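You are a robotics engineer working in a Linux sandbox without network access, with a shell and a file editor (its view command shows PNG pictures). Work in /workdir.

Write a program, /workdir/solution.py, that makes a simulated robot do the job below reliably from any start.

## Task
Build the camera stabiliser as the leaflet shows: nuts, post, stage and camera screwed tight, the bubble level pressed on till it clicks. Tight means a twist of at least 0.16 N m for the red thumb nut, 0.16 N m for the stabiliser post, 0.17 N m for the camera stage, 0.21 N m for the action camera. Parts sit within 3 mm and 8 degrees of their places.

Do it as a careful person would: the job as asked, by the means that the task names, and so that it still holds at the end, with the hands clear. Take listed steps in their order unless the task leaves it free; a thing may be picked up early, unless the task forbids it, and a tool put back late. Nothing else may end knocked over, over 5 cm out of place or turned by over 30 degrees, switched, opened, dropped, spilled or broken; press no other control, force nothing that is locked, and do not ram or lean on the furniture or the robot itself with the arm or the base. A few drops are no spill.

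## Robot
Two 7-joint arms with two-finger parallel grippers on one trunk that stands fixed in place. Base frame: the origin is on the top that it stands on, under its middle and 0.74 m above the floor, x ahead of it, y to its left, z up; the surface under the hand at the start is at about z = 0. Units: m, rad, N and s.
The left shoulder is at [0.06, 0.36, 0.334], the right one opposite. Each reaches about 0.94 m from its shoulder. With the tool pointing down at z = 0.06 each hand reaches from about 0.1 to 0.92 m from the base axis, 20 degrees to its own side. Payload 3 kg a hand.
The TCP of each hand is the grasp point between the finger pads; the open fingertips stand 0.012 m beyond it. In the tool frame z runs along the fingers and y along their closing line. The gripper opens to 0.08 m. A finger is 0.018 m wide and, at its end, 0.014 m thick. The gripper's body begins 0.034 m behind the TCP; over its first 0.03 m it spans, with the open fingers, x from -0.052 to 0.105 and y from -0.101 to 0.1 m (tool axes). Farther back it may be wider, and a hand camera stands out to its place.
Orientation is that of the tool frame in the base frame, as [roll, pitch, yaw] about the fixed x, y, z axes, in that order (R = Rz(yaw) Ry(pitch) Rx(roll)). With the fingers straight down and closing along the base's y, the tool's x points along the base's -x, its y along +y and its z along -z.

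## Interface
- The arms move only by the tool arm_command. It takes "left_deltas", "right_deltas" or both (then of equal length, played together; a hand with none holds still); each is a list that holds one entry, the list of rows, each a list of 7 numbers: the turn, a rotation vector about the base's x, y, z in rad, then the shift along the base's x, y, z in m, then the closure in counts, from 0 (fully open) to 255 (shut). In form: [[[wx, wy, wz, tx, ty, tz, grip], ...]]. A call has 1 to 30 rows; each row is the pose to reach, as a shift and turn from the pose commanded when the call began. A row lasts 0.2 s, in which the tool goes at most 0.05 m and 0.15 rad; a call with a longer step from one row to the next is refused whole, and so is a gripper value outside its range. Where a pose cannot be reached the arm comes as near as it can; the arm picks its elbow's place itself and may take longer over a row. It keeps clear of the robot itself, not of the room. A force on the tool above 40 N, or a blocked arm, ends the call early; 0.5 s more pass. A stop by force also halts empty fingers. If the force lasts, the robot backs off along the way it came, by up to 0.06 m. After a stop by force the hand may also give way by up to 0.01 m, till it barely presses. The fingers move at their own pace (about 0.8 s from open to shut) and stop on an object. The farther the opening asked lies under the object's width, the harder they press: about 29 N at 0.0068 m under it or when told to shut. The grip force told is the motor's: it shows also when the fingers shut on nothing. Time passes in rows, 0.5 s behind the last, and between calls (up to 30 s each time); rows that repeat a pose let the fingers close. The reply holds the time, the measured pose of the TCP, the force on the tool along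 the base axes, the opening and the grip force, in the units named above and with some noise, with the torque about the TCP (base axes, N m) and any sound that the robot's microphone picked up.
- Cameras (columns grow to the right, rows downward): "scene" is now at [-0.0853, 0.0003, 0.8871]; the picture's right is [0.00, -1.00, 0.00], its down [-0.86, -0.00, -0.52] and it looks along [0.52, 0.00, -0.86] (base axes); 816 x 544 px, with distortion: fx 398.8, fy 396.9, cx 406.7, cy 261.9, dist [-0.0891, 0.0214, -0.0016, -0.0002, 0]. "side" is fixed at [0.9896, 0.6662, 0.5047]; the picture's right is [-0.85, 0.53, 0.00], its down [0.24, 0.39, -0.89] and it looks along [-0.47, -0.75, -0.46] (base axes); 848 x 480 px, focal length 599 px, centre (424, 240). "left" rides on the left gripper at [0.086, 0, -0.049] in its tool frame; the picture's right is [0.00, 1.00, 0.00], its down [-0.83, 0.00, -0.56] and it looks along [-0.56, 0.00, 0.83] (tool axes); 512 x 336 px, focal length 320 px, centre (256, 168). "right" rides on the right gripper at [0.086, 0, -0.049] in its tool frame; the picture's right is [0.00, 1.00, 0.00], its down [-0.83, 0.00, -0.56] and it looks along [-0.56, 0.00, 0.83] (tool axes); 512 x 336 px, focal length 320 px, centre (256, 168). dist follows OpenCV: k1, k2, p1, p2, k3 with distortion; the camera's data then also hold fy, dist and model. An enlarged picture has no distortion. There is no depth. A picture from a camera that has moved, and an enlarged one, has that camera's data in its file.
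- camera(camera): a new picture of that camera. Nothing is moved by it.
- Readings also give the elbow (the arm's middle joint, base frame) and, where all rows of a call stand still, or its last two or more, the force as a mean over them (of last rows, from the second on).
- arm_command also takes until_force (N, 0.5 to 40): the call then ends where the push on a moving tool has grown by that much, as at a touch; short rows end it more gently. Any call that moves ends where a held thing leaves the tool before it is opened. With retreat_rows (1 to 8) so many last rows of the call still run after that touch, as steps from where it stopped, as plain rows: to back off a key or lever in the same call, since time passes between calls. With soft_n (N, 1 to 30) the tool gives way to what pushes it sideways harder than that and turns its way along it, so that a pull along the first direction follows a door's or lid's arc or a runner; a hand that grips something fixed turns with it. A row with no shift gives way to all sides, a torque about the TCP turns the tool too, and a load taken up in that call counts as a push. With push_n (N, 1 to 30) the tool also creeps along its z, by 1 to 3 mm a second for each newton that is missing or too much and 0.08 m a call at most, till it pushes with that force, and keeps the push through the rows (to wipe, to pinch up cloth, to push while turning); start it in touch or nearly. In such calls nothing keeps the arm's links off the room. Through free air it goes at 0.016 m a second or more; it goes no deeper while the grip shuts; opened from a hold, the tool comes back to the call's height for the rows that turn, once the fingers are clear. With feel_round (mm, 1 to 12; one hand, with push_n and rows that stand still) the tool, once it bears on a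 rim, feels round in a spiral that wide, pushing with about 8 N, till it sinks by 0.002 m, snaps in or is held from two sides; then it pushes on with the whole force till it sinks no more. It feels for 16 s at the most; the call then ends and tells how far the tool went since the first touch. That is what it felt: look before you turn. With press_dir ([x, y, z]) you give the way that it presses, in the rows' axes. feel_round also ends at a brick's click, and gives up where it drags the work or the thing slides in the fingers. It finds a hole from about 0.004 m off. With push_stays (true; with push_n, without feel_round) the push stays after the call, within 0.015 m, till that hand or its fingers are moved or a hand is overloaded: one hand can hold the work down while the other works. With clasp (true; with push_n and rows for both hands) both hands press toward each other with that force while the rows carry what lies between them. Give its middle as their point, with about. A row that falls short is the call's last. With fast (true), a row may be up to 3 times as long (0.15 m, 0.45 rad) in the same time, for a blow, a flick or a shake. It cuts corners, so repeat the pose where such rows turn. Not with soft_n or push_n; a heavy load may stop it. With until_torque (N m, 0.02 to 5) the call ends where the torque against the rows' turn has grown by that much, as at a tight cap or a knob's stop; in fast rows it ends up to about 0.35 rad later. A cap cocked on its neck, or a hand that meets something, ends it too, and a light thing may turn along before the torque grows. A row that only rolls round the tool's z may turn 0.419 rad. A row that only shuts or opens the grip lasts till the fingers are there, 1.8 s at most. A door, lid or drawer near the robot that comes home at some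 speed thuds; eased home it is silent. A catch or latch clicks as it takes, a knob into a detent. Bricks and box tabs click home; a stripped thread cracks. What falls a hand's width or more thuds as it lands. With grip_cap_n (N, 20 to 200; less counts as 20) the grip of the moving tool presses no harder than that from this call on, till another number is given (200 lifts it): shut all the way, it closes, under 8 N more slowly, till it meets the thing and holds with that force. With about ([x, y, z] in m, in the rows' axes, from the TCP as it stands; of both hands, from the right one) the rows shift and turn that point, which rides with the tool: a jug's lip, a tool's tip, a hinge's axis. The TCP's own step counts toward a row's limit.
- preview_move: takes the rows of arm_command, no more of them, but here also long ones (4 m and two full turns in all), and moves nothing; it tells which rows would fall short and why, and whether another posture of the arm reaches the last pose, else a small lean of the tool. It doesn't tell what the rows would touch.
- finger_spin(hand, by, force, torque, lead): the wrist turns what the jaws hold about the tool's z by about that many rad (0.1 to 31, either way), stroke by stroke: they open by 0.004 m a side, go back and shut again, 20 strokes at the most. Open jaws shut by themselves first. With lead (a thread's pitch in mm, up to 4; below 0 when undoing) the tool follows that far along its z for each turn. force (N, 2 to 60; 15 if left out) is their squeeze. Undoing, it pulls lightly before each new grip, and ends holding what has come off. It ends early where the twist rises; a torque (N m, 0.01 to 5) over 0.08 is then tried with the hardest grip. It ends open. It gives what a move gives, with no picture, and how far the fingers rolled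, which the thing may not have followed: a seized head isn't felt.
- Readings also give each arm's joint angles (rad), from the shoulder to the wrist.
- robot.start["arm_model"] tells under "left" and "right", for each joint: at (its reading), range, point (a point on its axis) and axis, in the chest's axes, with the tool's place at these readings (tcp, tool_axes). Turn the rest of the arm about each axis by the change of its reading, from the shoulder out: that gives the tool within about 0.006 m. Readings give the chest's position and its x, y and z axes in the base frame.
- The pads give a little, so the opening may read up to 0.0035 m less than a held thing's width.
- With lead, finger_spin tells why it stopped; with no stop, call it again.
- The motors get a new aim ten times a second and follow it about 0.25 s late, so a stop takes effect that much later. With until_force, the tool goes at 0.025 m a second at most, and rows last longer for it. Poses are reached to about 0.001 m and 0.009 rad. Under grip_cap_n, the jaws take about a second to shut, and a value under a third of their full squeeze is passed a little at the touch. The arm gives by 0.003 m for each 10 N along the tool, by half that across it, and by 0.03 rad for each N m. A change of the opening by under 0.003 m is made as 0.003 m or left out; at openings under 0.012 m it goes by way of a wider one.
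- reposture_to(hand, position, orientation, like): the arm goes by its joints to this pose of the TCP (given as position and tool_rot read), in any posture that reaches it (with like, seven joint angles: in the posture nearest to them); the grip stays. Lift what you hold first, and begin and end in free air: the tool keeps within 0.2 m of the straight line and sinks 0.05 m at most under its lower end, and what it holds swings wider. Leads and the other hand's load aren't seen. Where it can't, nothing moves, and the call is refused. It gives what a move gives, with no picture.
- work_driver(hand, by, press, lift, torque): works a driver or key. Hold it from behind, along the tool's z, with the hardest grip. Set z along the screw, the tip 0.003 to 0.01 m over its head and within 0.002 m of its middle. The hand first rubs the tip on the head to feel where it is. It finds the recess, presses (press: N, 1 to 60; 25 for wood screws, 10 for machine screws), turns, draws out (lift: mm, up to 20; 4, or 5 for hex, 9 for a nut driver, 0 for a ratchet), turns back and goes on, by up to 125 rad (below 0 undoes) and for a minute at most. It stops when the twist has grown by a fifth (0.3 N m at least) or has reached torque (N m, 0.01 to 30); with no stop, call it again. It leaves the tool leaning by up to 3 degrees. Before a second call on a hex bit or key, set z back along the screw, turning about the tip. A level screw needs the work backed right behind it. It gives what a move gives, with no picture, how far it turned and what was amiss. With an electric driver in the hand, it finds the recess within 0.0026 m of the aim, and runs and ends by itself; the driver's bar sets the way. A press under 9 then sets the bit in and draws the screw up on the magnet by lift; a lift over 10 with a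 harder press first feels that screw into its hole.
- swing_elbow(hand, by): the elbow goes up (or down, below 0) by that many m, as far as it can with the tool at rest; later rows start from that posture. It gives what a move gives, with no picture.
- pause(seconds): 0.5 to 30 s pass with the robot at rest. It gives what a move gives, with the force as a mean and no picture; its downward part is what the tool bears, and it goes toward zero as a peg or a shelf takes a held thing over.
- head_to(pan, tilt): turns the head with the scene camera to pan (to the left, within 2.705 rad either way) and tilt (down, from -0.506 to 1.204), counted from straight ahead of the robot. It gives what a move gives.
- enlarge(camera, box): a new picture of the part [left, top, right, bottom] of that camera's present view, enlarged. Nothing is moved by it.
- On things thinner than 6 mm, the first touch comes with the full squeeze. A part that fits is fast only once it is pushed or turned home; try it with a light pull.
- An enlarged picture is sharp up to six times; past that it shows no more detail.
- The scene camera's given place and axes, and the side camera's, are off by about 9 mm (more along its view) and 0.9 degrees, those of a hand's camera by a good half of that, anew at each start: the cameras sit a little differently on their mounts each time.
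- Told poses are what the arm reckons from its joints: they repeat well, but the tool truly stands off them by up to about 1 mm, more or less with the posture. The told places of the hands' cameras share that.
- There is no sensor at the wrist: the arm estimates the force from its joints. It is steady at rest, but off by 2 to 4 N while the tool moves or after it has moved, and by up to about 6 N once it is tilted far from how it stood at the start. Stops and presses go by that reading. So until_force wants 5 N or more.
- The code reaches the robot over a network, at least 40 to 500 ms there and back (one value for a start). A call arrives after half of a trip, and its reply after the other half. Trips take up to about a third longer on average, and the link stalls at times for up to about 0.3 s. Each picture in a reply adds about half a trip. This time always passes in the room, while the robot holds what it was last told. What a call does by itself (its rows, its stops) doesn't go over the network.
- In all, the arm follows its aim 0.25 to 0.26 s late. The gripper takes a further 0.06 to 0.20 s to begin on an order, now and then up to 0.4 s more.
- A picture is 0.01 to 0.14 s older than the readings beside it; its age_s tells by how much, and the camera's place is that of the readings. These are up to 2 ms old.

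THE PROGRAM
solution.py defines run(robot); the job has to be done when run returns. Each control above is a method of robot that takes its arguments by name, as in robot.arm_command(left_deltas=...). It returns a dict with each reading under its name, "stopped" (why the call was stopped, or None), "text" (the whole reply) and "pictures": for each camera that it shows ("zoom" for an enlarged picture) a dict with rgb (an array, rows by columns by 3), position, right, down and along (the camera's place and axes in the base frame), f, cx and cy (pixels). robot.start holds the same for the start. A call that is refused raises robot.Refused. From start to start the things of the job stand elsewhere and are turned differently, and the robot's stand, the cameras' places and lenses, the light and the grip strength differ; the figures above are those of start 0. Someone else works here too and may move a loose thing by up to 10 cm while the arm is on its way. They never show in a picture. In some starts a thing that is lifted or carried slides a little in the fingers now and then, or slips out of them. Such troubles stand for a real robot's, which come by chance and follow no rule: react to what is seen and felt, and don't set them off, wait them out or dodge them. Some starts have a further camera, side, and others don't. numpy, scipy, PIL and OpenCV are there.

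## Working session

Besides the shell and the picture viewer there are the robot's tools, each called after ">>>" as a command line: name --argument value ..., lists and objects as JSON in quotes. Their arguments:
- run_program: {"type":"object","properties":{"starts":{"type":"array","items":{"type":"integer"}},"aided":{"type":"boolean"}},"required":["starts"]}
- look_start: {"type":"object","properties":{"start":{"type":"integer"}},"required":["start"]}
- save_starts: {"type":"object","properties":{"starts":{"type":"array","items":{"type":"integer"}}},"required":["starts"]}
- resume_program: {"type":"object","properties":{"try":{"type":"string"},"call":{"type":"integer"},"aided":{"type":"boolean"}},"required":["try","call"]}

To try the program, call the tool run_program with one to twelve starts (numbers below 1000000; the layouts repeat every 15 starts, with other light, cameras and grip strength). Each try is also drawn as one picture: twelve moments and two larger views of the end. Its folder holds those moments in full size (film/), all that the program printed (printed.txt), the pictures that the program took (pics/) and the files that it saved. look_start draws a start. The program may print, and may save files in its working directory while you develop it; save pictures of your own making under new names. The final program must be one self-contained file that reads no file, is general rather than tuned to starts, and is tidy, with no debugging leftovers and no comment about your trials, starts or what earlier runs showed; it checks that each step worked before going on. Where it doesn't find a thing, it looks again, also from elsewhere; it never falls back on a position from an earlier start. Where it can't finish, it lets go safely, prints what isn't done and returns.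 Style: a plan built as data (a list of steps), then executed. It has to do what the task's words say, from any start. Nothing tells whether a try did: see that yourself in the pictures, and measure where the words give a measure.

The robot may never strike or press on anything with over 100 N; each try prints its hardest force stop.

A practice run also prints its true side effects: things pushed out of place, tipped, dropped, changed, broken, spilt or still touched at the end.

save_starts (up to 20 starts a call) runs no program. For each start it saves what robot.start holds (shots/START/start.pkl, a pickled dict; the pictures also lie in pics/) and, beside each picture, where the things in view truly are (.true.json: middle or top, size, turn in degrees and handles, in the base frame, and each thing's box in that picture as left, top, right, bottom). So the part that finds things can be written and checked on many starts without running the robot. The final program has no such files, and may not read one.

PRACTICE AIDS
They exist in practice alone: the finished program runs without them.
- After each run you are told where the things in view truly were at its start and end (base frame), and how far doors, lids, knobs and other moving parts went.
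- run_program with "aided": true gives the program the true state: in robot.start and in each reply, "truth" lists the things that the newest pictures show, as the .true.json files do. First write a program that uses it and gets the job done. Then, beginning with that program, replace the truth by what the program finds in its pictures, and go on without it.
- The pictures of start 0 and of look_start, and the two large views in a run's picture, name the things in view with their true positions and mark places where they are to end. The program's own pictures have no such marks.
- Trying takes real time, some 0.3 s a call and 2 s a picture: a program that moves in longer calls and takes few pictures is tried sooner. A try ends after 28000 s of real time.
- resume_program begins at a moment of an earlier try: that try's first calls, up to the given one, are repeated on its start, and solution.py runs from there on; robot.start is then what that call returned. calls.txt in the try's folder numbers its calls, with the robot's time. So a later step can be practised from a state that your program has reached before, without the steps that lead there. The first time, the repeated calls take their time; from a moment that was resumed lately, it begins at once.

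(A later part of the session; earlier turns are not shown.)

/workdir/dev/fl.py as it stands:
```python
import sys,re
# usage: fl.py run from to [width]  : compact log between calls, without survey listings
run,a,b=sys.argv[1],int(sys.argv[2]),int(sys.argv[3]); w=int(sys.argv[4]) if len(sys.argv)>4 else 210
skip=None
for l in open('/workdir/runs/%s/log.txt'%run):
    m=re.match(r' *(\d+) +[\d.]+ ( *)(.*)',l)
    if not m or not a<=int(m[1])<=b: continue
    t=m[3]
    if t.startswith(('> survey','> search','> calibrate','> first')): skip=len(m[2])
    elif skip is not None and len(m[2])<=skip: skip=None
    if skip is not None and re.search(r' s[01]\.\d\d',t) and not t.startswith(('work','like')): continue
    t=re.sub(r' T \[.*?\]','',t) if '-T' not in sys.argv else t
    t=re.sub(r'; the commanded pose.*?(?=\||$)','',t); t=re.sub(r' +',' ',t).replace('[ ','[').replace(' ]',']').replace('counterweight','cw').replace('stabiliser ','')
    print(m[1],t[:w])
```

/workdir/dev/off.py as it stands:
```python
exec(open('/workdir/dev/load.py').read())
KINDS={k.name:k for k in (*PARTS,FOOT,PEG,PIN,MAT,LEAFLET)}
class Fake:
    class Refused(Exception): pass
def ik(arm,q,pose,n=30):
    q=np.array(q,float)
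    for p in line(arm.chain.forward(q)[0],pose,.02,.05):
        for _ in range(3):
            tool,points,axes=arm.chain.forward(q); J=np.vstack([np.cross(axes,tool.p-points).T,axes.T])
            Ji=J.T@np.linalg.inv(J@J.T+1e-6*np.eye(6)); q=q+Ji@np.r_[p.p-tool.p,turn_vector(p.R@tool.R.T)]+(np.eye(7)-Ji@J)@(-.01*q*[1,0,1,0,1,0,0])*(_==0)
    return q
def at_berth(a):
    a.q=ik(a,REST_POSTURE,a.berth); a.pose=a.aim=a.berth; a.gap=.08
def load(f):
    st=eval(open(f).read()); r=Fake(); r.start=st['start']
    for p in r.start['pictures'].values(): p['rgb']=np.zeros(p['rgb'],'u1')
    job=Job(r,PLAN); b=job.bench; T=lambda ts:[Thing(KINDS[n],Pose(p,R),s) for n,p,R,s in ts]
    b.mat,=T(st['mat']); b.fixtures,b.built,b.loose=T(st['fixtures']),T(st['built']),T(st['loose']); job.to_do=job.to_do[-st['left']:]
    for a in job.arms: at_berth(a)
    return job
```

```bash
cd /workdir; A=$(grep "=== STEP 16" runs/025_start61/log.txt | head -1 | awk '{print $1}'); B=$(grep "=== STEP 17" runs/025_start61/log.txt | head -1 | awk '{print $1}'); python dev/fl.py 025_start61 $A $B 200 -T | grep -v "^[0-9]* work 0" | sed -n '/thread_on/,$p' | cut -c1-170 | head -100
```

```text
521 > thread_on left 
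521 > line_up left 
522 likeness measure_load 0.47 camera stage [494.4 -101.2 233.9] yaw 115.9 tilt 0.6 s0.66 | err [0.3 -0. 0.9] true yaw -93.0 tilt 0
522 tip [494.6 -100.8 189.] home [495.2 -100.5 196.7] yaw -153.9 tilt 179.2 load [0.6 -0.3 17.2] yaw 90.2 tilt 179.2 foot [494.8 -100.7 12.] yaw 89.0 tilt 0.0
523 . l n5 g255 p [495.6 -100.3 209.8] yaw 26.5 tilt 0.7 F [-1.1, -1.2, 2.9] T [0.02, -0.05, -0.04] gap 47.0 gf 28 el 0.59 q 
524 . l n4 g255 p [495.9 -100.1 208.8] yaw 26.5 tilt 0.8 F [-1.7, 0.4, 0.6] T [-0.06, -0.07, -0.11] gap 47.0 gf 27 el 0.59 q 
525 . l n4 g255 p [494.6 -100.9 209.2] yaw 26.5 tilt 0.8 F [0.4, -0.9, 0.7] T [0.02, 0.09, -0.06] gap 47.0 gf 28 el 0.59 q 
526 . l n3 g255 _force=8 p [495.2 -100.9 200.8] yaw 26.5 tilt 0.7 F [-0.4, -2.8, 3.1] T [0.2, -0.02, -0.08] gap 47.0 gf 28 el 0.59 q stopped in row 3: F was asked
526 > turn_tight left 
527 . l n30 g255 torque=0.4 p [493.9 -101. 199.7] yaw 149.9 tilt 0.6 F [-0.2, -0.1, -0.4] T [0.37, -0.25, -0.04] gap 47.0 gf 28 el 0.57 q [0.1 0.6 0.8 1.9 -0.5 0.9 -2.5] 
528 . l n4 g255 torque=0.4 p [493.8 -100.8 199.6] yaw 118.4 tilt 0.4 F [1.4, -1.1, -0.7] T [0.28, -0.38, -0.06] gap 47.0 gf 28 el 0.57 q 
529 . l n2 g255 p [494.1 -100.9 199.5] yaw 115.4 tilt 0.4 F [0.9, -0.9, 0.6] T [0.1, -0.23, 0.01] gap 47.0 gf 28 el 0.56 q 
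530 . l n1 g66 p [493.5 -101.1 199.8] yaw 115.4 tilt 0.8 F [-1.2, -1.0, 2.1] T [-0.05, -0.02, -0.01] gap 58.9 gf 0 el 0.56 q 
530 twist 0.02 turned 0
531 . l n1 g66 p [493.9 -102.2 199.7] yaw 115.4 tilt 0.2 F [-1.2, -0.8, 1.3] T [-0.03, -0.02, -0.01] gap 58.9 gf 0 el 0.56 q 
532 . l n13 g66 p [493.9 -101.7 200.2] yaw 43.0 tilt 0.1 F [-0.7, -0.4, 2.0] T [-0.16, 0.05, -0.04] gap 58.9 gf 0 el 0.59 q [0.7 0.4 0.1 1.9 -0. 0.9 1.6] 
533 . l n1 g255 p [494.3 -101.8 200.5] yaw 42.8 tilt 0.1 F [-0.4, -0.8, 2.5] T [-0.1, 0.09, -0.06] gap 46.7 gf 28 el 0.59 q 
534 . l n13 g255 torque=0.4 p [494.9 -101.8 199.1] yaw 119.7 tilt 0.2 F [0.8, -1.2, 3.1] T [0.0, -0.21, -0.09] gap 46.7 gf 28 el 0.57 q [0. 0.6 0.9 1.8 -0.6 1. -3.] 
535 . l n2 g255 p [495. -101.8 199.1] yaw 116.9 tilt 0.2 F [0.9, -0.6, 4.2] T [-0.04, 0.02, -0.04] gap 46.7 gf 28 el 0.57 q 
536 . l n1 g66 p [494.7 -101.9 198.8] yaw 116.9 tilt 0.2 F [-0.4, -0.4, 4.2] T [-0.03, 0.02, -0.06] gap 58.9 gf 0 el 0.57 q 
536 twist 0.02 turned 271
537 . l n1 g66 p [494.7 -101.9 198.9] yaw 116.9 tilt 0.2 F [-0.4, -0.3, 4.2] T [-0.04, 0.0, -0.05] gap 58.9 gf 0 el 0.57 q 
538 . l n13 g66 p [494.4 -101.3 198.6] yaw 43.3 tilt 0.3 F [0.8, -0.8, 2.7] T [-0.05, 0.08, -0.03] gap 58.9 gf 0 el 0.59 q [0.7 0.4 0.1 1.9 -0. 0.9 1.6] 
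539 . l n1 g255 p [494.2 -101.6 198.7] yaw 43.2 tilt 0.3 F [1.0, -0.9, 2.8] T [-0.04, 0.09, -0.02] gap 46.7 gf 28 el 0.59 q 
540 . l n13 g255 torque=0.4 p [494.4 -101.6 197.2] yaw 120.0 tilt 0.3 F [2.2, -0.9, 1.0] T [-0.07, 0.07, -0.16] gap 46.7 gf 28 el 0.57 q [0. 0.6 0.9 1.9 -0.6 1. -3.] 
541 . l n2 g255 p [494.7 -101.6 197.2] yaw 117.4 tilt 0.1 F [-0.4, 0.2, 2.1] T [-0.18, 0.0, -0.09] gap 46.7 gf 28 el 0.56 q 
542 . l n1 g66 p [494.6 -101.6 198.3] yaw 117.4 tilt 0.1 F [-1.2, -0.3, 3.0] T [-0.04, -0.05, -0.17] gap 58.9 gf 0 el 0.57 q 
542 twist 0.08 turned 557
543 . l n1 g66 p [494.6 -101.6 198.5] yaw 117.4 tilt 0.1 F [-1.2, -0.3, 2.9] T [-0.05, -0.05, -0.15] gap 58.9 gf 0 el 0.57 q 
544 . l n13 g66 p [494.5 -101.6 199.] yaw 44.0 tilt 0.2 F [0.9, 1.2, 1.7] T [-0.2, 0.09, -0.07] gap 58.9 gf 0 el 0.59 q [0.7 0.4 0.1 1.9 -0. 0.9 1.6] 
545 . l n1 g255 p [494.2 -101.7 197.6] yaw 43.4 tilt 0.3 F [0.3, 1.2, 1.8] T [-0.22, 0.04, -0.03] gap 47.0 gf 28 el 0.59 q 
546 . l n7 g255 torque=0.4 p [494.3 -101.3 196.9] yaw -119.5 tilt 0.2 F [0.2, 0.2, 1.4] T [-0.22, 0.07, -0.1] gap 47.0 gf 28 el 0.58 q 
547 . l n30 g255 torque=0.3 p [494.5 -101.3 196.5] yaw 140.4 tilt 0.2 F [-0.5, -0.1, -1.2] T [-0.01, -0.04, 0.13] gap 47.0 gf 28 el 0.57 q [0.1 0.6 0.8 1.9 -0.5 0.9 -2.7]
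548 . l n6 g255 torque=0.3 p [493.9 -101.6 196.5] yaw 119.9 tilt 0.3 F [-0.7, 0.4, -0.9] T [-0.14, 0.13, 0.14] gap 47.0 gf 28 el 0.57 q 
549 . l n2 g255 p [494.7 -102.2 196.6] yaw 117.1 tilt 0.3 F [-1.6, -1.0, -0.4] T [-0.06, 0.1, 0.02] gap 47.0 gf 28 el 0.56 q 
550 . l n1 g66 p [494. -101.9 196.9] yaw 117.1 tilt 0.1 F [0.0, -0.6, 1.8] T [0.06, 0.03, -0.06] gap 58.9 gf 0 el 0.57 q 
550 twist 0.08 turned 843
551 . l n1 g66 p [494.1 -101.8 197.1] yaw 117.1 tilt 0.1 F [0.0, -0.5, 1.9] T [0.06, 0.04, -0.05] gap 58.9 gf 0 el 0.57 q 
552 . l n13 g66 p [494.2 -101.4 196.9] yaw 43.9 tilt 0.4 F [-2.3, -1.2, 0.7] T [-0.05, -0.16, -0.08] gap 58.9 gf 0 el 0.59 q [0.7 0.4 0.1 1.9 -0. 0.9 1.6] 
553 . l n1 g255 p [494.9 -101.9 196.9] yaw 43.6 tilt 0.3 F [-2.6, -1.4, 0.5] T [-0.26, -0.24, -0.05] gap 47.0 gf 28 el 0.59 q 
554 . l n30 g255 torque=0.3 p [494.8 -102. 196.8] yaw 38.6 tilt 0.2 F [-1.7, -0.7, 1.5] T [-0.06, -0.26, -0.21] gap 47.0 gf 28 el 0.59 q [0.7 0.4 0.1 1.9 -0. 0.9 1.5] sto
555 . l n2 g255 p [494.9 -102.2 196.8] yaw 36.5 tilt 0.2 F [-1.5, 0.0, 0.5] T [-0.09, -0.12, 0.3] gap 47.0 gf 28 el 0.59 q 
556 . l n1 g66 p [494.9 -102.2 196.7] yaw 36.0 tilt 0.2 F [-2.1, 0.1, -0.2] T [-0.11, -0.13, -0.01] gap 58.9 gf 0 el 0.59 q 
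556 twist 0.31 turned 1129
557 . l n1 g66 p [494.6 -100.5 197.1] yaw 36.0 tilt 0.4 F [-2.2, 0.0, -0.1] T [-0.13, -0.14, -0.08] gap 58.9 gf 0 el 0.59 q 
558 . l n1 g255 p [494.9 -101.3 197.3] yaw 36.0 tilt 0.1 F [-1.0, -1.2, 0.4] T [-0.13, -0.14, -0.07] gap 47.0 gf 28 el 0.59 q 
559 . l n2 g255 p [494.6 -100.8 197.3] yaw 33.7 tilt 0.3 F [0.0, -3.0, 2.0] T [-0.15, -0.15, 0.26] gap 47.0 gf 27 el 0.59 q 
560 . l n1 g66 p [494.5 -100.8 196.3] yaw 33.2 tilt 0.2 F [-1.8, -0.8, 2.4] T [-0.03, -0.16, 0.02] gap 59.1 gf 0 el 0.59 q 
560 twist 0.24 turned 1137
560 felt True
561 . l n1 g28 p [494.3 -100.8 196.7] yaw 33.2 tilt 0.3 F [-0.9, -1.4, 2.2] T [0.04, -0.06, 0.0] gap 71.0 gf 0 el 0.59 q 
562 . l n3 g28 p [494.2 -100.7 252.] yaw 33.2 tilt 0.3 F [-1.6, -1.3, 1.6] T [0.02, -0.03, -0.09] gap 71.0 gf 0 el 0.61 q 
562 > sight left camera stage
563 . l n6 g0 p [480.4 -100.7 295.6] yaw 0.3 tilt 0.4 F [0.1, 0.2, 1.3] T [-0.06, 0.05, -0.06] gap 79.9 gf 0 el 0.62 q 
564 FAILED the work is not where it was
564 > free_hands
565 . l n1 g0 p [480.3 -100.7 295.6] yaw 0.3 tilt 0.4 F [0.1, 0.3, 1.1] T [-0.05, 0.05, -0.04] gap 79.9 gf 0 el 0.62 q 
566 . l n3 g0 p [480. -100.3 350.4] yaw 0.3 tilt 0.3 F [0.6, 0.6, -0.1] T [0.0, 0.12, -0.04] gap 79.9 gf 0 el 0.62 q 
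566 > survey
567 . l n2 g0 p [480.2 -100.2 379.8] yaw 0.3 tilt 0.4 F [-0.9, -0.2, 2.6] T [-0.01, 0.01, -0.02] gap 79.9 gf 0 el 0.63 q 
568 . l repo n1 g0 p [359.3 620.3 359.8] yaw 34.3 tilt 0.1 F [-1.0, -0.4, 0.8] T [-0.02, -0.09, 0.0] gap 79.9 gf 0 el 0.65 q 
571 === STEP 16 screw on the stage wall 1689
571 > sight left camera stage
572 . l n18 g0 p [480. -102.2 295.4] yaw 0.1 tilt 0.1 F [-2.3, 0.0, 1.0] T [-0.05, -0.15, -0.06] gap 79.9 gf 0 el 0.61 q [0.3 0.3 0.6 1.8 -0.2 1.1 1.] 
573 height 0.4 True camera stage [493.9 -102.2 179.9] yaw 25.3 tilt 0.0 s0.70 | err [-0.1 0.8 0.9] true yaw -150.0 tilt 0 foot foot [493.8 -102.1 12.] yaw 25.3 tilt 0.0 s
573 > take_hold left camera stage
573 > grip left camera stage 
574 . l n3 g57 p [493.9 -101.9 252.1] yaw -4.6 tilt 0.1 F [-2.0, 0.0, 1.3] T [-0.13, -0.2, -0.08] gap 62.1 gf 0 el 0.60 q 
575 likeness grip 0.72 camera stage [493.9 -101.9 179.7] yaw 25.3 tilt 0.0 s0.70 | err [-0.1 1.1 0.7] true yaw -150.0 tilt 0
576 . l n1 g57 p [494.4 -102.2 241.7] yaw -4.6 tilt 0.1 F [-2.6, 0.4, 4.3] T [-0.14, -0.19, -0.09] gap 62.1 gf 0 el 0.60 q 
577 . l n5 g57 _force=8 p [494.5 -102.1 196.8] yaw -4.6 tilt 0.1 F [-0.6, 0.8, 4.0] T [-0.11, -0.03, 0.08] gap 62.1 gf 0 el 0.58 q 
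578 . l n1 g255 p [494.5 -102.1 197.] yaw -4.6 tilt 0.1 F [-0.6, 0.8, 4.0] T [-0.11, -0.01, 0.07] gap 47.0 gf 28 el 0.58 q 
578 grasp [493.9 -102.2 196.9] yaw 175.3 tilt 180.0 gap 62 margin 18 cost 0.00 load [0.6 0. 17.3] yaw 150.1 tilt 179.9
578 > turn_tight left 
579 . l n1 g255 _force=8 p [494.5 -102.1 197.] yaw -4.6 tilt 0.1 F [-0.9, 1.3, 6.3] T [-0.09, 0.02, 0.06] gap 47.0 gf 28 el 0.58 q 
580 . l n30 g255 torque=0.3 p [494.5 -102. 197.] yaw -7.1 tilt 0.1 F [-0.9, -1.2, 2.2] T [0.03, -0.09, -0.11] gap 47.0 gf 27 el 0.59 q [0.3 0.5 0.5 1.9 -0.3 0.9 0.9] stop
581 . l n2 g255 p [494.5 -102. 197.] yaw -9.3 tilt 0.1 F [-1.0, -1.2, 2.6] T [0.05, -0.08, 0.36] gap 47.0 gf 28 el 0.58 q 
582 . l n1 g66 p [494.5 -102. 196.9] yaw -9.8 tilt 0.1 F [-1.1, -0.7, 2.7] T [0.04, -0.1, 0.09] gap 59.1 gf 0 el 0.58 q 
582 twist 0.27 turned 1139
583 . l n1 g66 p [494.5 -102. 197.] yaw -9.8 tilt 0.1 F [-1.1, -0.8, 2.6] T [0.04, -0.08, 0.07] gap 59.1 gf 0 el 0.58 q 
584 . l n1 g255 p [493.9 -101.8 197.] yaw -9.8 tilt 0.1 F [-1.1, -1.1, 3.3] T [0.12, -0.06, 0.02] gap 47.0 gf 28 el 0.58 q 
585 . l n2 g255 p [493.8 -101.7 197.] yaw -12.0 tilt 0.1 F [-1.9, -1.7, 1.2] T [0.2, -0.09, 0.38] gap 47.0 gf 28 el 0.58 q 
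586 . l n1 g66 p [493.8 -101.8 196.9] yaw -12.5 tilt 0.1 F [-1.4, -1.4, 1.1] T [0.16, -0.07, 0.06] gap 59.1 gf 0 el 0.59 q 
586 twist 0.32 turned 1145
586 felt True
587 . l n1 g28 p [493.8 -101.8 196.8] yaw -12.5 tilt 0.1 F [-1.3, -1.3, 1.1] T [0.14, -0.07, 0.04] gap 71.0 gf 0 el 0.59 q 
588 . l n3 g28 p [494.2 -102.2 252.3] yaw -12.5 tilt 0.1 F [-1.0, -1.0, 1.6] T [0.02, 0.04, -0.16] gap 71.0 gf 0 el 0.60 q 
588 > sight left camera stage
589 . l n3 g0 p [480. -102.1 292.1] yaw 0.3 tilt 0.2 F [0.9, -1.1, 1.8] T [0.03, 0.09, -0.15] gap 79.9 gf 0 el 0.61 q 
590 height 0.6 True camera stage [494.1 -101.9 180.1] yaw 25.3 tilt 0.0 s0.70 | err [0.1 1.1 1.1] true yaw -157.0 tilt 0 foot foot [494.1 -101.9 12.] yaw 25.3 tilt 0.0 s0
590 === STEP 17 screw on the camera wall 1729
590 > fetch 
590 > examine left action camera
```

```bash
cd /workdir; python tmp/th2.py 'runs/02[45]_*/log.txt' 4 | grep -v ^camera | cut -c1-190
```

```text
nut start45 206 err[0.6 0.7 0.8] touch3.6(1.1) > turn_tight right
nut start45 326 err[0.8 -0.1 1.7] touch4.1(1.4) > turn_tight right
nut start46 291 err[1.3 1.5 2.3] touch-2.3(1.7) push3.2(7.1) 1.9(-4.7) 3.0(3.5) FALSE > line_up right
nut start46 325 err[0.4 0.6 1.9] touch3.3(2.5) push3.6(8.0) 1.8(-5.8) 3.4(3.4) FALSE > line_up right
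nut start46 359 err[0.6 0.8 2.2] touch-8.4(2.2) push-8.1(6.5) -11.7(-0.1) -8.2(3.9) FALSE > line_up right
nut start46 367 err[0.6 -0.2 1.4] touch-10.6(1.2) push-10.4(6.3) -13.7(-0.8) -10.3(4.2) FALSE feel-9.9(11.2) touch-10.0(2.4) push-9.8(7.3) -12.1(-0.2) -10.1(6.8) FALSE > line_up right
nut start47 231 err[-0.1 1.2 2.] touch-2.9(0.9) push-2.7(8.8) -4.4(0.9) -2.7(8.3) FALSE > line_up right
nut start47 238 err[1.7 -0.4 2.2] touch-2.3(3.1) push-2.5(8.7) -4.4(-0.4) -2.5(7.4) FALSE feel2.7(1.6) touch2.7(1.6) push3.0(7.4) 2.2(-5.2) 3.0(1.7) FALSE > line_up right
nut start47 275 err[0.4 -0.2 1.4] touch-8.9(1.9) push-8.9(8.1) -11.5(0.1) -8.8(2.8) FALSE > line_up right
nut start47 288 err[0.7 -1.3 2.7] touch-11.2(3.0) push-11.1(9.5) -14.5(0.7) -11.0(4.3) FALSE feel-10.9(9.6) touch-10.7(2.0) push-10.7(7.7) -13.8(-0.6) -10.8(5.2) FALSE > line_up right
nut start48 212 err[0.1 1.6 0.6] touch4.3(0.9) > turn_tight right
nut start48 328 err[1. 1.1 0.7] touch4.6(1.4) > turn_tight right
nut start49 219 err[-0.4 1.7 1.9] touch3.7(1.7) > turn_tight right
nut start50 177 err[0.9 0.9 0.3] touch4.4(2.1) > turn_tight right
nut start50 257 err[1.2 0.5 0.3] touch4.5(2.4) > turn_tight right
nut start51 190 err[0.2 1.4 1.2] touch3.5(2.4) > turn_tight right
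nut start51 269 err[0.2 0.5 0.9] touch3.5(2.0) > turn_tight right
nut start52 197 err[0.9 0.1 1.1] touch4.0(0.2) > turn_tight right
nut start52 302 err[0.7 -0.1 0.5] touch3.8(1.3) > turn_tight right
nut start53 234 err[0.1 0.8 0.5] touch4.9(0.2) > turn_tight right
nut start53 329 err[-0.3 0.6 0.5] touch4.3(0.0) > turn_tight right
nut start54 208 err[0.7 0.5 2.8] touch-1.8(-0.1) push3.3(9.2) 2.4(-3.6) 3.2(4.9) FALSE > line_up right
nut start54 262 err[0.4 1.4 2.3] touch-9.3(1.8) push-9.3(5.3) -12.5(-1.9) -9.1(3.2) FALSE > line_up right
nut start54 273 err[0.7 -0.1 2.3] touch-10.3(0.9) push-9.2(7.6) -12.9(0.3) -9.3(4.0) FALSE feel-8.2(9.3) touch-8.2(3.2) push-8.1(6.7) -11.2(0.5) -8.2(7.5) FALSE > line_up right
nut start54 291 err[-1.4 -5.8 0.4] touch-8.9(3.6) push-8.9(7.3) -11.0(-1.1) -9.5(7.6) FALSE feel-8.6(10.6) touch-8.3(3.6) push-7.8(6.8) -8.3(-3.6) -8.1(6.5) FALSE > line_up right
nut start55 173 err[1. 0.9 0.9] touch4.3(1.2) > turn_tight right
nut start55 252 err[0.7 0.9 0.6] touch4.1(0.6) > turn_tight right
nut start56 203 err[1.7 1.3 1.3] touch2.9(1.9) push3.1(8.6) 3.1(-5.9) 3.3(3.4) FALSE > line_up right
nut start56 234 err[1.3 1.4 1.] touch-9.0(4.3) push-8.9(6.7) -12.0(0.1) -9.0(4.8) FALSE > line_up right
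nut start56 242 err[1.7 -0.7 1.5] touch-10.5(4.5) push-10.3(6.7) -13.8(0.3) -10.4(3.5) FALSE feel-9.9(8.9) touch-10.2(2.7) push-10.0(8.9) -13.2(0.7) -10.1(5.9) FALSE > line_up right
nut start56 258 err[-1.2 -0.9 1.8] touch-10.4(4.1) push-10.1(8.7) -13.0(0.4) -10.1(4.4) FALSE feel-10.0(10.5) touch-10.0(1.8) push-9.9(8.8) -12.0(0.4) -9.9(9.5) FALSE > line_up right
nut start57 228 err[-0.8 -1.3 8.5] touch-3.7(2.7) push-3.7(9.5) -3.6(-2.7) -3.6(6.3) -3.9(8.4) FALSE > line_up right
nut start57 238 err[-0.9 -1.5 8.7] touch-4.3(2.3) push-3.8(9.4) -3.9(-2.7) -3.8(7.6) -3.9(4.8) FALSE feel-4.1(0.3) touch-4.0(0.7) push-3.7(6.5) -4.1(-5.8) -3.7(3.5) TRUE > turn_tight right
nut start57 352 err[0. -0.4 0.3] touch4.3(2.7) > turn_tight right
nut start58 176 err[1. 0.3 0.6] touch-0.2(-0.4) push4.9(8.4) 4.9(5.6) TRUE > turn_tight right
nut start58 255 err[0.8 0.2 0.2] touch-0.3(0.8) push4.8(6.6) 4.8(6.5) TRUE > turn_tight right
nut start59 213 err[1.7 -0.1 0.7] touch4.6(2.7) > turn_tight right
nut start59 303 err[1.4 -1. 0.6] touch4.7(4.1) > turn_tight right
nut start60 220 err[2.2 0.2 -0.1] touch4.5(2.0) > turn_tight right
nut start60 360 err[2.1 -0.2 0.4] touch4.5(2.4) > turn_tight right
nut start61 229 err[1. -0.3 0.7] touch4.9(0.7) > turn_tight right
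nut start61 309 err[1.5 -0.4 0.4] touch4.9(-1.0) > turn_tight right
nut start62 194 err[1.6 0.7 0.8] touch-1.0(-0.1) push4.3(9.1) 4.3(6.4) TRUE > turn_tight right
nut start62 330 err[1.5 -0.3 -0.2] touch4.7(0.8) > turn_tight right
nut start63 211 err[0.7 0.1 0.7] touch4.4(1.1) > turn_tight right
nut start63 307 err[0.9 0.2 1.1] touch4.2(0.4) > turn_tight right
nut start64 205 err[0.9 0.4 -0.6] touch5.4(-0.2) > turn_tight right
nut start64 298 err[0.8 -1.2 -0.3] touch5.4(0.3) > turn_tight right
nut start65 174 err[0. 1.2 0.6] touch4.7(1.7) > turn_tight right
nut start65 252 err[1.3 0.6 0.5] touch4.8(1.2) > turn_tight right
nut start66 181 err[1.4 0.9 0.1] touch4.5(0.6) > turn_tight right
nut start66 262 err[1.3 -0.1 -0.1] touch4.7(0.5) > turn_tight right
nut start67 176 err[1. 0.5 0.2] touch4.9(2.6) > turn_tight right
nut start67 269 err[1.3 0.1 -0.5] touch5.0(3.3) > turn_tight right
nut start68 256 err[3.1 0.6 0.7] touch-0.2(0.6) push-0.3(4.4) -2.3(-1.0) -0.2(3.2) -0.2(1.9) FALSE > line_up right
nut start68 269 err[2.9 0.9 0.9] touch-0.1(-1.7) push5.3(9.9) 5.2(7.2) TRUE > turn_tight right
nut start68 352 err[2.5 -0.1 0.4] touch-0.8(1.9) push-0.9(6.7) -2.7(-2.5) -0.8(6.2) -0.9(4.1) FALSE > line_up right
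nut start68 362 err[3.1 -0.1 0.2] touch-0.4(-0.5) push5.2(9.0) 5.2(6.3) TRUE > turn_tight right
post start45 435 err[-0. 0.9 0.7] touch17.6(0.8) > turn_tight right
post start48 430 err[-1. -0.4 1.2] touch17.7(2.6) > turn_tight left
post start50 366 err[0.3 -0.9 0.2] touch10.8(1.5) push17.7(4.5) 17.1(-8.9) 17.6(1.1) TRUE > turn_tight left
post start51 389 err[-0.1 -0.3 0.2] touch18.1(0.3) > turn_tight left
post start52 381 err[-0.8 -1.2 0.5] touch17.4(1.4) > turn_tight left
post start53 430 err[-1.4 -1.9 1.2] touch16.9(0.2) > turn_tight left
post start55 373 err[0.1 -1.3 1.2] touch10.4(-2.3) push16.9(5.6) 16.8(-8.8) 16.8(1.8) TRUE > turn_tight left
post start57 425 err[-0.6 -0.2 0.6] touch17.8(-2.8) > turn_tight left
post start58 337 err[-1.1 -0.5 -0.5] touch18.5(3.2) > turn_tight left
post start59 406 err[2.2 -0. -3.3] touch15.1(-0.8) > turn_tight left
post start60 455 err[0.1 0.2 -0.1] touch18.3(1.4) > turn_tight left
post start61 390 err[-0.8 0.7 -0.3] touch18.2(4.0) > turn_tight left
post start62 411 err[-1.4 -0.7 0.3] touch18.5(1.3) > turn_tight left
post start63 404 err[-0.9 -0.5 0.1] touch18.3(0.3) > turn_tight left
post start64 397 err[0.2 0.3 -0.4] touch18.7(1.8) > turn_tight left
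post start65 347 err[-0. -0.4 -0.1] touch18.6(2.0) > turn_tight left
post start66 361 err[-0.5 -0.3 -0.2] touch17.9(0.4) > turn_tight left
post start67 348 err[-0.2 -0.6 0.4] touch17.9(0.3) > turn_tight left
post start68 463 err[-1. -0.2 -0.2] touch18.5(2.5) > turn_tight left
stage start45 688 err[-1. -0.9 2.2] touch16.1(1.5) > turn_tight left
stage start48 622 err[-0.9 -0.7 2.] touch16.2(1.2) > turn_tight left
stage start50 579 err[-0.5 -0.5 0.9] touch16.2(2.9) > turn_tight left
stage start51 569 err[0.3 -0.6 0.8] touch16.6(2.1) > turn_tight left
stage start52 571 err[0.2 0.2 0.7] touch16.8(0.6) > turn_tight left
stage start53 583 err[-0.2 -1.4 1.4] touch16.6(1.0) > turn_tight left
stage start55 556 err[0.1 -0.6 2.4] touch9.6(-0.4) push15.3(7.5) 15.3(-6.0) 15.3(2.1) FALSE > line_up left
stage start57 615 err[-0.3 -0.3 0.6] touch17.3(1.8) > turn_tight left
stage start58 541 err[-0.3 0.1 0.] touch17.7(0.8) > turn_tight left
stage start60 595 err[-0.4 -0.1 0.2] touch17.6(1.1) > turn_tight left
stage start61 522 err[0.3 -0. 0.9] touch17.4(3.1) > turn_tight left
stage start62 548 err[-2.2 -0.8 1.2] touch16.9(-0.1) > turn_tight left
stage start63 592 err[-0.8 -0.1 0.7] touch17.1(-0.1) > turn_tight left
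stage start64 565 err[-0.7 -0.3 1.] touch17.0(0.6) > turn_tight left
stage start65 506 err[0.2 -0. -0.5] touch18.3(1.9) > turn_tight left
stage start66 496 err[0. 0.8 -0.4] touch18.0(2.3) > turn_tight left
stage start67 514 err[-0.1 0.4 0.1] touch18.0(-0.1) > turn_tight left
stage start68 595 err[-0.3 -0.3 0.1] touch18.4(3.8) > turn_tight left
```

```bash
cd /workdir; for s in 57 58 59 60 61 62 63 64 65 66 67 68; do echo $s; grep -A3 " mount " runs/025_start$s/log.txt | grep -E "mount|stabiliser foot" | cut -c1-170; done; cat dev/views.py
```

```text
57
   23   45.4   mount [ 4.  -5.1 -7.6] [ 1.1 -0.3  0.1] [114.9 105.3  88.5]
   41   75.1   mount [-1.8 -0.9  0.9] [ 0.5  0.  -0.2] [106.3  93.8  75.3]
58
   25   55.6   mount [ 6.5 -2.4 -0.2] [0.3 0.3 0.1] [152.6 136.  109.5]
   45   89.9   mount [-2.7 -1.9  3.2] [-0.1 -0.5 -0.1] [131.4 117.7  92.8]
59
   25   56.2   mount [ 0.4  9.7 13.2] [ 0.3 -0.2  0.4] [130.8 117.2  92.2]
   45   87.2   mount [ 1.5  1.7 -2.4] [-0.4 -0.1 -0.6] [131.7 111.7  85.6]
60
   25   64.4   mount [-0.8  1.4  3.9] [-0.  -0.1 -0.3] [137.1 126.1 101.5]
   43   98.2   mount [ 2.7  6.5 -0.5] [ 0.1 -0.5  0.3] [152.5 128.3  95.9]
61
   25   53.1   mount [4.1 2.5 3.1] [0.2 0.1 0.1] [121.2 109.4  89.2]
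   45   84.5   mount [-2.4 -5.1 -0.5] [ 0.5 -0.4 -0.3] [116.4 103.3  82.8]
62
   23   58.6   mount [-2.3  0.2  4. ] [ 0.4 -0.4  0.2] [133.  117.9  96.4]
   41   93.1   mount [1.4 2.6 0.7] [ 0.  -0.6  0. ] [149.8 123.4  96.2]
63
   23   49.0   mount [ 4.3 -5.1 -9.5] [ 0.2 -0.5 -0. ] [144.4 123.9  95.8]
   41   78.2   mount [1.3 1.1 2.8] [-0.4 -0.2 -0.1] [131.3 107.6  79.5]
64
   23   50.6   mount [ 2.4 -1.3 14.8] [-0.3 -0.1  0.1] [163.6 135.5 102.8]
   41   82.8   mount [ 2.   3.1 -1.4] [-0.3  0.5  0.2] [125.6 114.3  89.9]
65
   23   54.5   mount [ 5.7 -0.8 14.4] [-0.1  0.7  0.1] [135.8 120.2  94.7]
   41   87.9   mount [-2.6  3.  -4.6] [ 0.3  0.  -0. ] [124.9 109.7  84.9]
66
   25   52.8   mount [ 3.1 -2.8  1.9] [ 0.6  0.  -0. ] [114.4 105.7  87. ]
   45   86.0   mount [-1.1  2.5  0.1] [ 0.3  0.1 -0.1] [115.1 106.   86.4]
67
   23   51.2   mount [ 4.4 -5.1  2.8] [-0.1 -0.4 -0.3] [107.7 100.8  82.2]
   39   78.9   mount [-0.7  1.9 -0.3] [ 0.3  0.1 -0.3] [108.4  98.8  81.5]
68
   25   58.9   mount [-8.7 -3.2  2.8] [ 0.1 -0.5 -0.4] [155.6 143.8 114. ]
   45   92.5   mount [-5.   7.4  4.3] [-0.4  0.2  0.2] [123.9 117.7  94.7]
exec(open('/workdir/dev/off.py').read())
import re
LENS=np.array([.086,0,-.049])
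class Run:
    def __init__(s,run):
        s.run=run='/workdir/runs/'+run; s.st=eval(open(run+'/state02.txt').read()); st=s.st['start']; s.b={}; s.lens={}
        for k in ('left','right'):
            P=Pose(st[k+'_position'],Rotation.from_euler('xyz',st[k+'_tool_rot']).as_matrix()); c=camera_pose(st['pictures'][k])
            s.b[k[0]]=c.p-P(LENS); s.lens[k[0]]=Pose(LENS,P.R.T@c.R)
        enl=[int(l.split()[0]) for l in open(run+'/calls.txt') if 'enlarge' in l]
        s.pic=dict(zip(enl,[d for d in pics(run) if 'zoom' in d['file']])); s.log=open(run+'/log.txt').read().split('\n')
        s.side={}; s.gap={}
        for l in s.log:
            m=re.match(r' *(\d+) +[\d.]+ +\. (\w) .* gap (\S+)',l)
            if m: s.side[int(m[1])+1]=m[2]; s.gap[int(m[1])+1]=float(m[3])*MM
        s.mount={k:Pose(*c[0]) for k,c in zip('rl',s.st['cams'])}; s.col={k:c[1] for k,c in zip('rl',s.st['cams'])}
    def view(s,n,fix=True):
        k=s.side[n]; d=dict(s.pic[n]); d['position']=np.array(d['position'])-s.b[k]*fix
        v=view_of(d,s.mount[k],s.col[k]); v.tool=v.told@s.lens[k].inverse()
        v.in_the_way=[Thing(FINGER,v.tool@upright(Y*side*s.gap[n]/2,np.arccos(side))) for side in (1,-1)]
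        return v
    def calibration(s,k):
        a=[int(l.split()[0]) for l in s.log if '> calibrate '+k in l][0]; b=[int(l.split()[0]) for l in s.log if ' mount [' in l and int(l.split()[0])>a][0]
        return [n for n in s.pic if a<n<=b and s.side.get(n)==k]
    def things(s,key): return [Thing(KINDS[n],Pose(p,R),sc) for n,p,R,sc in s.st[key]]
```

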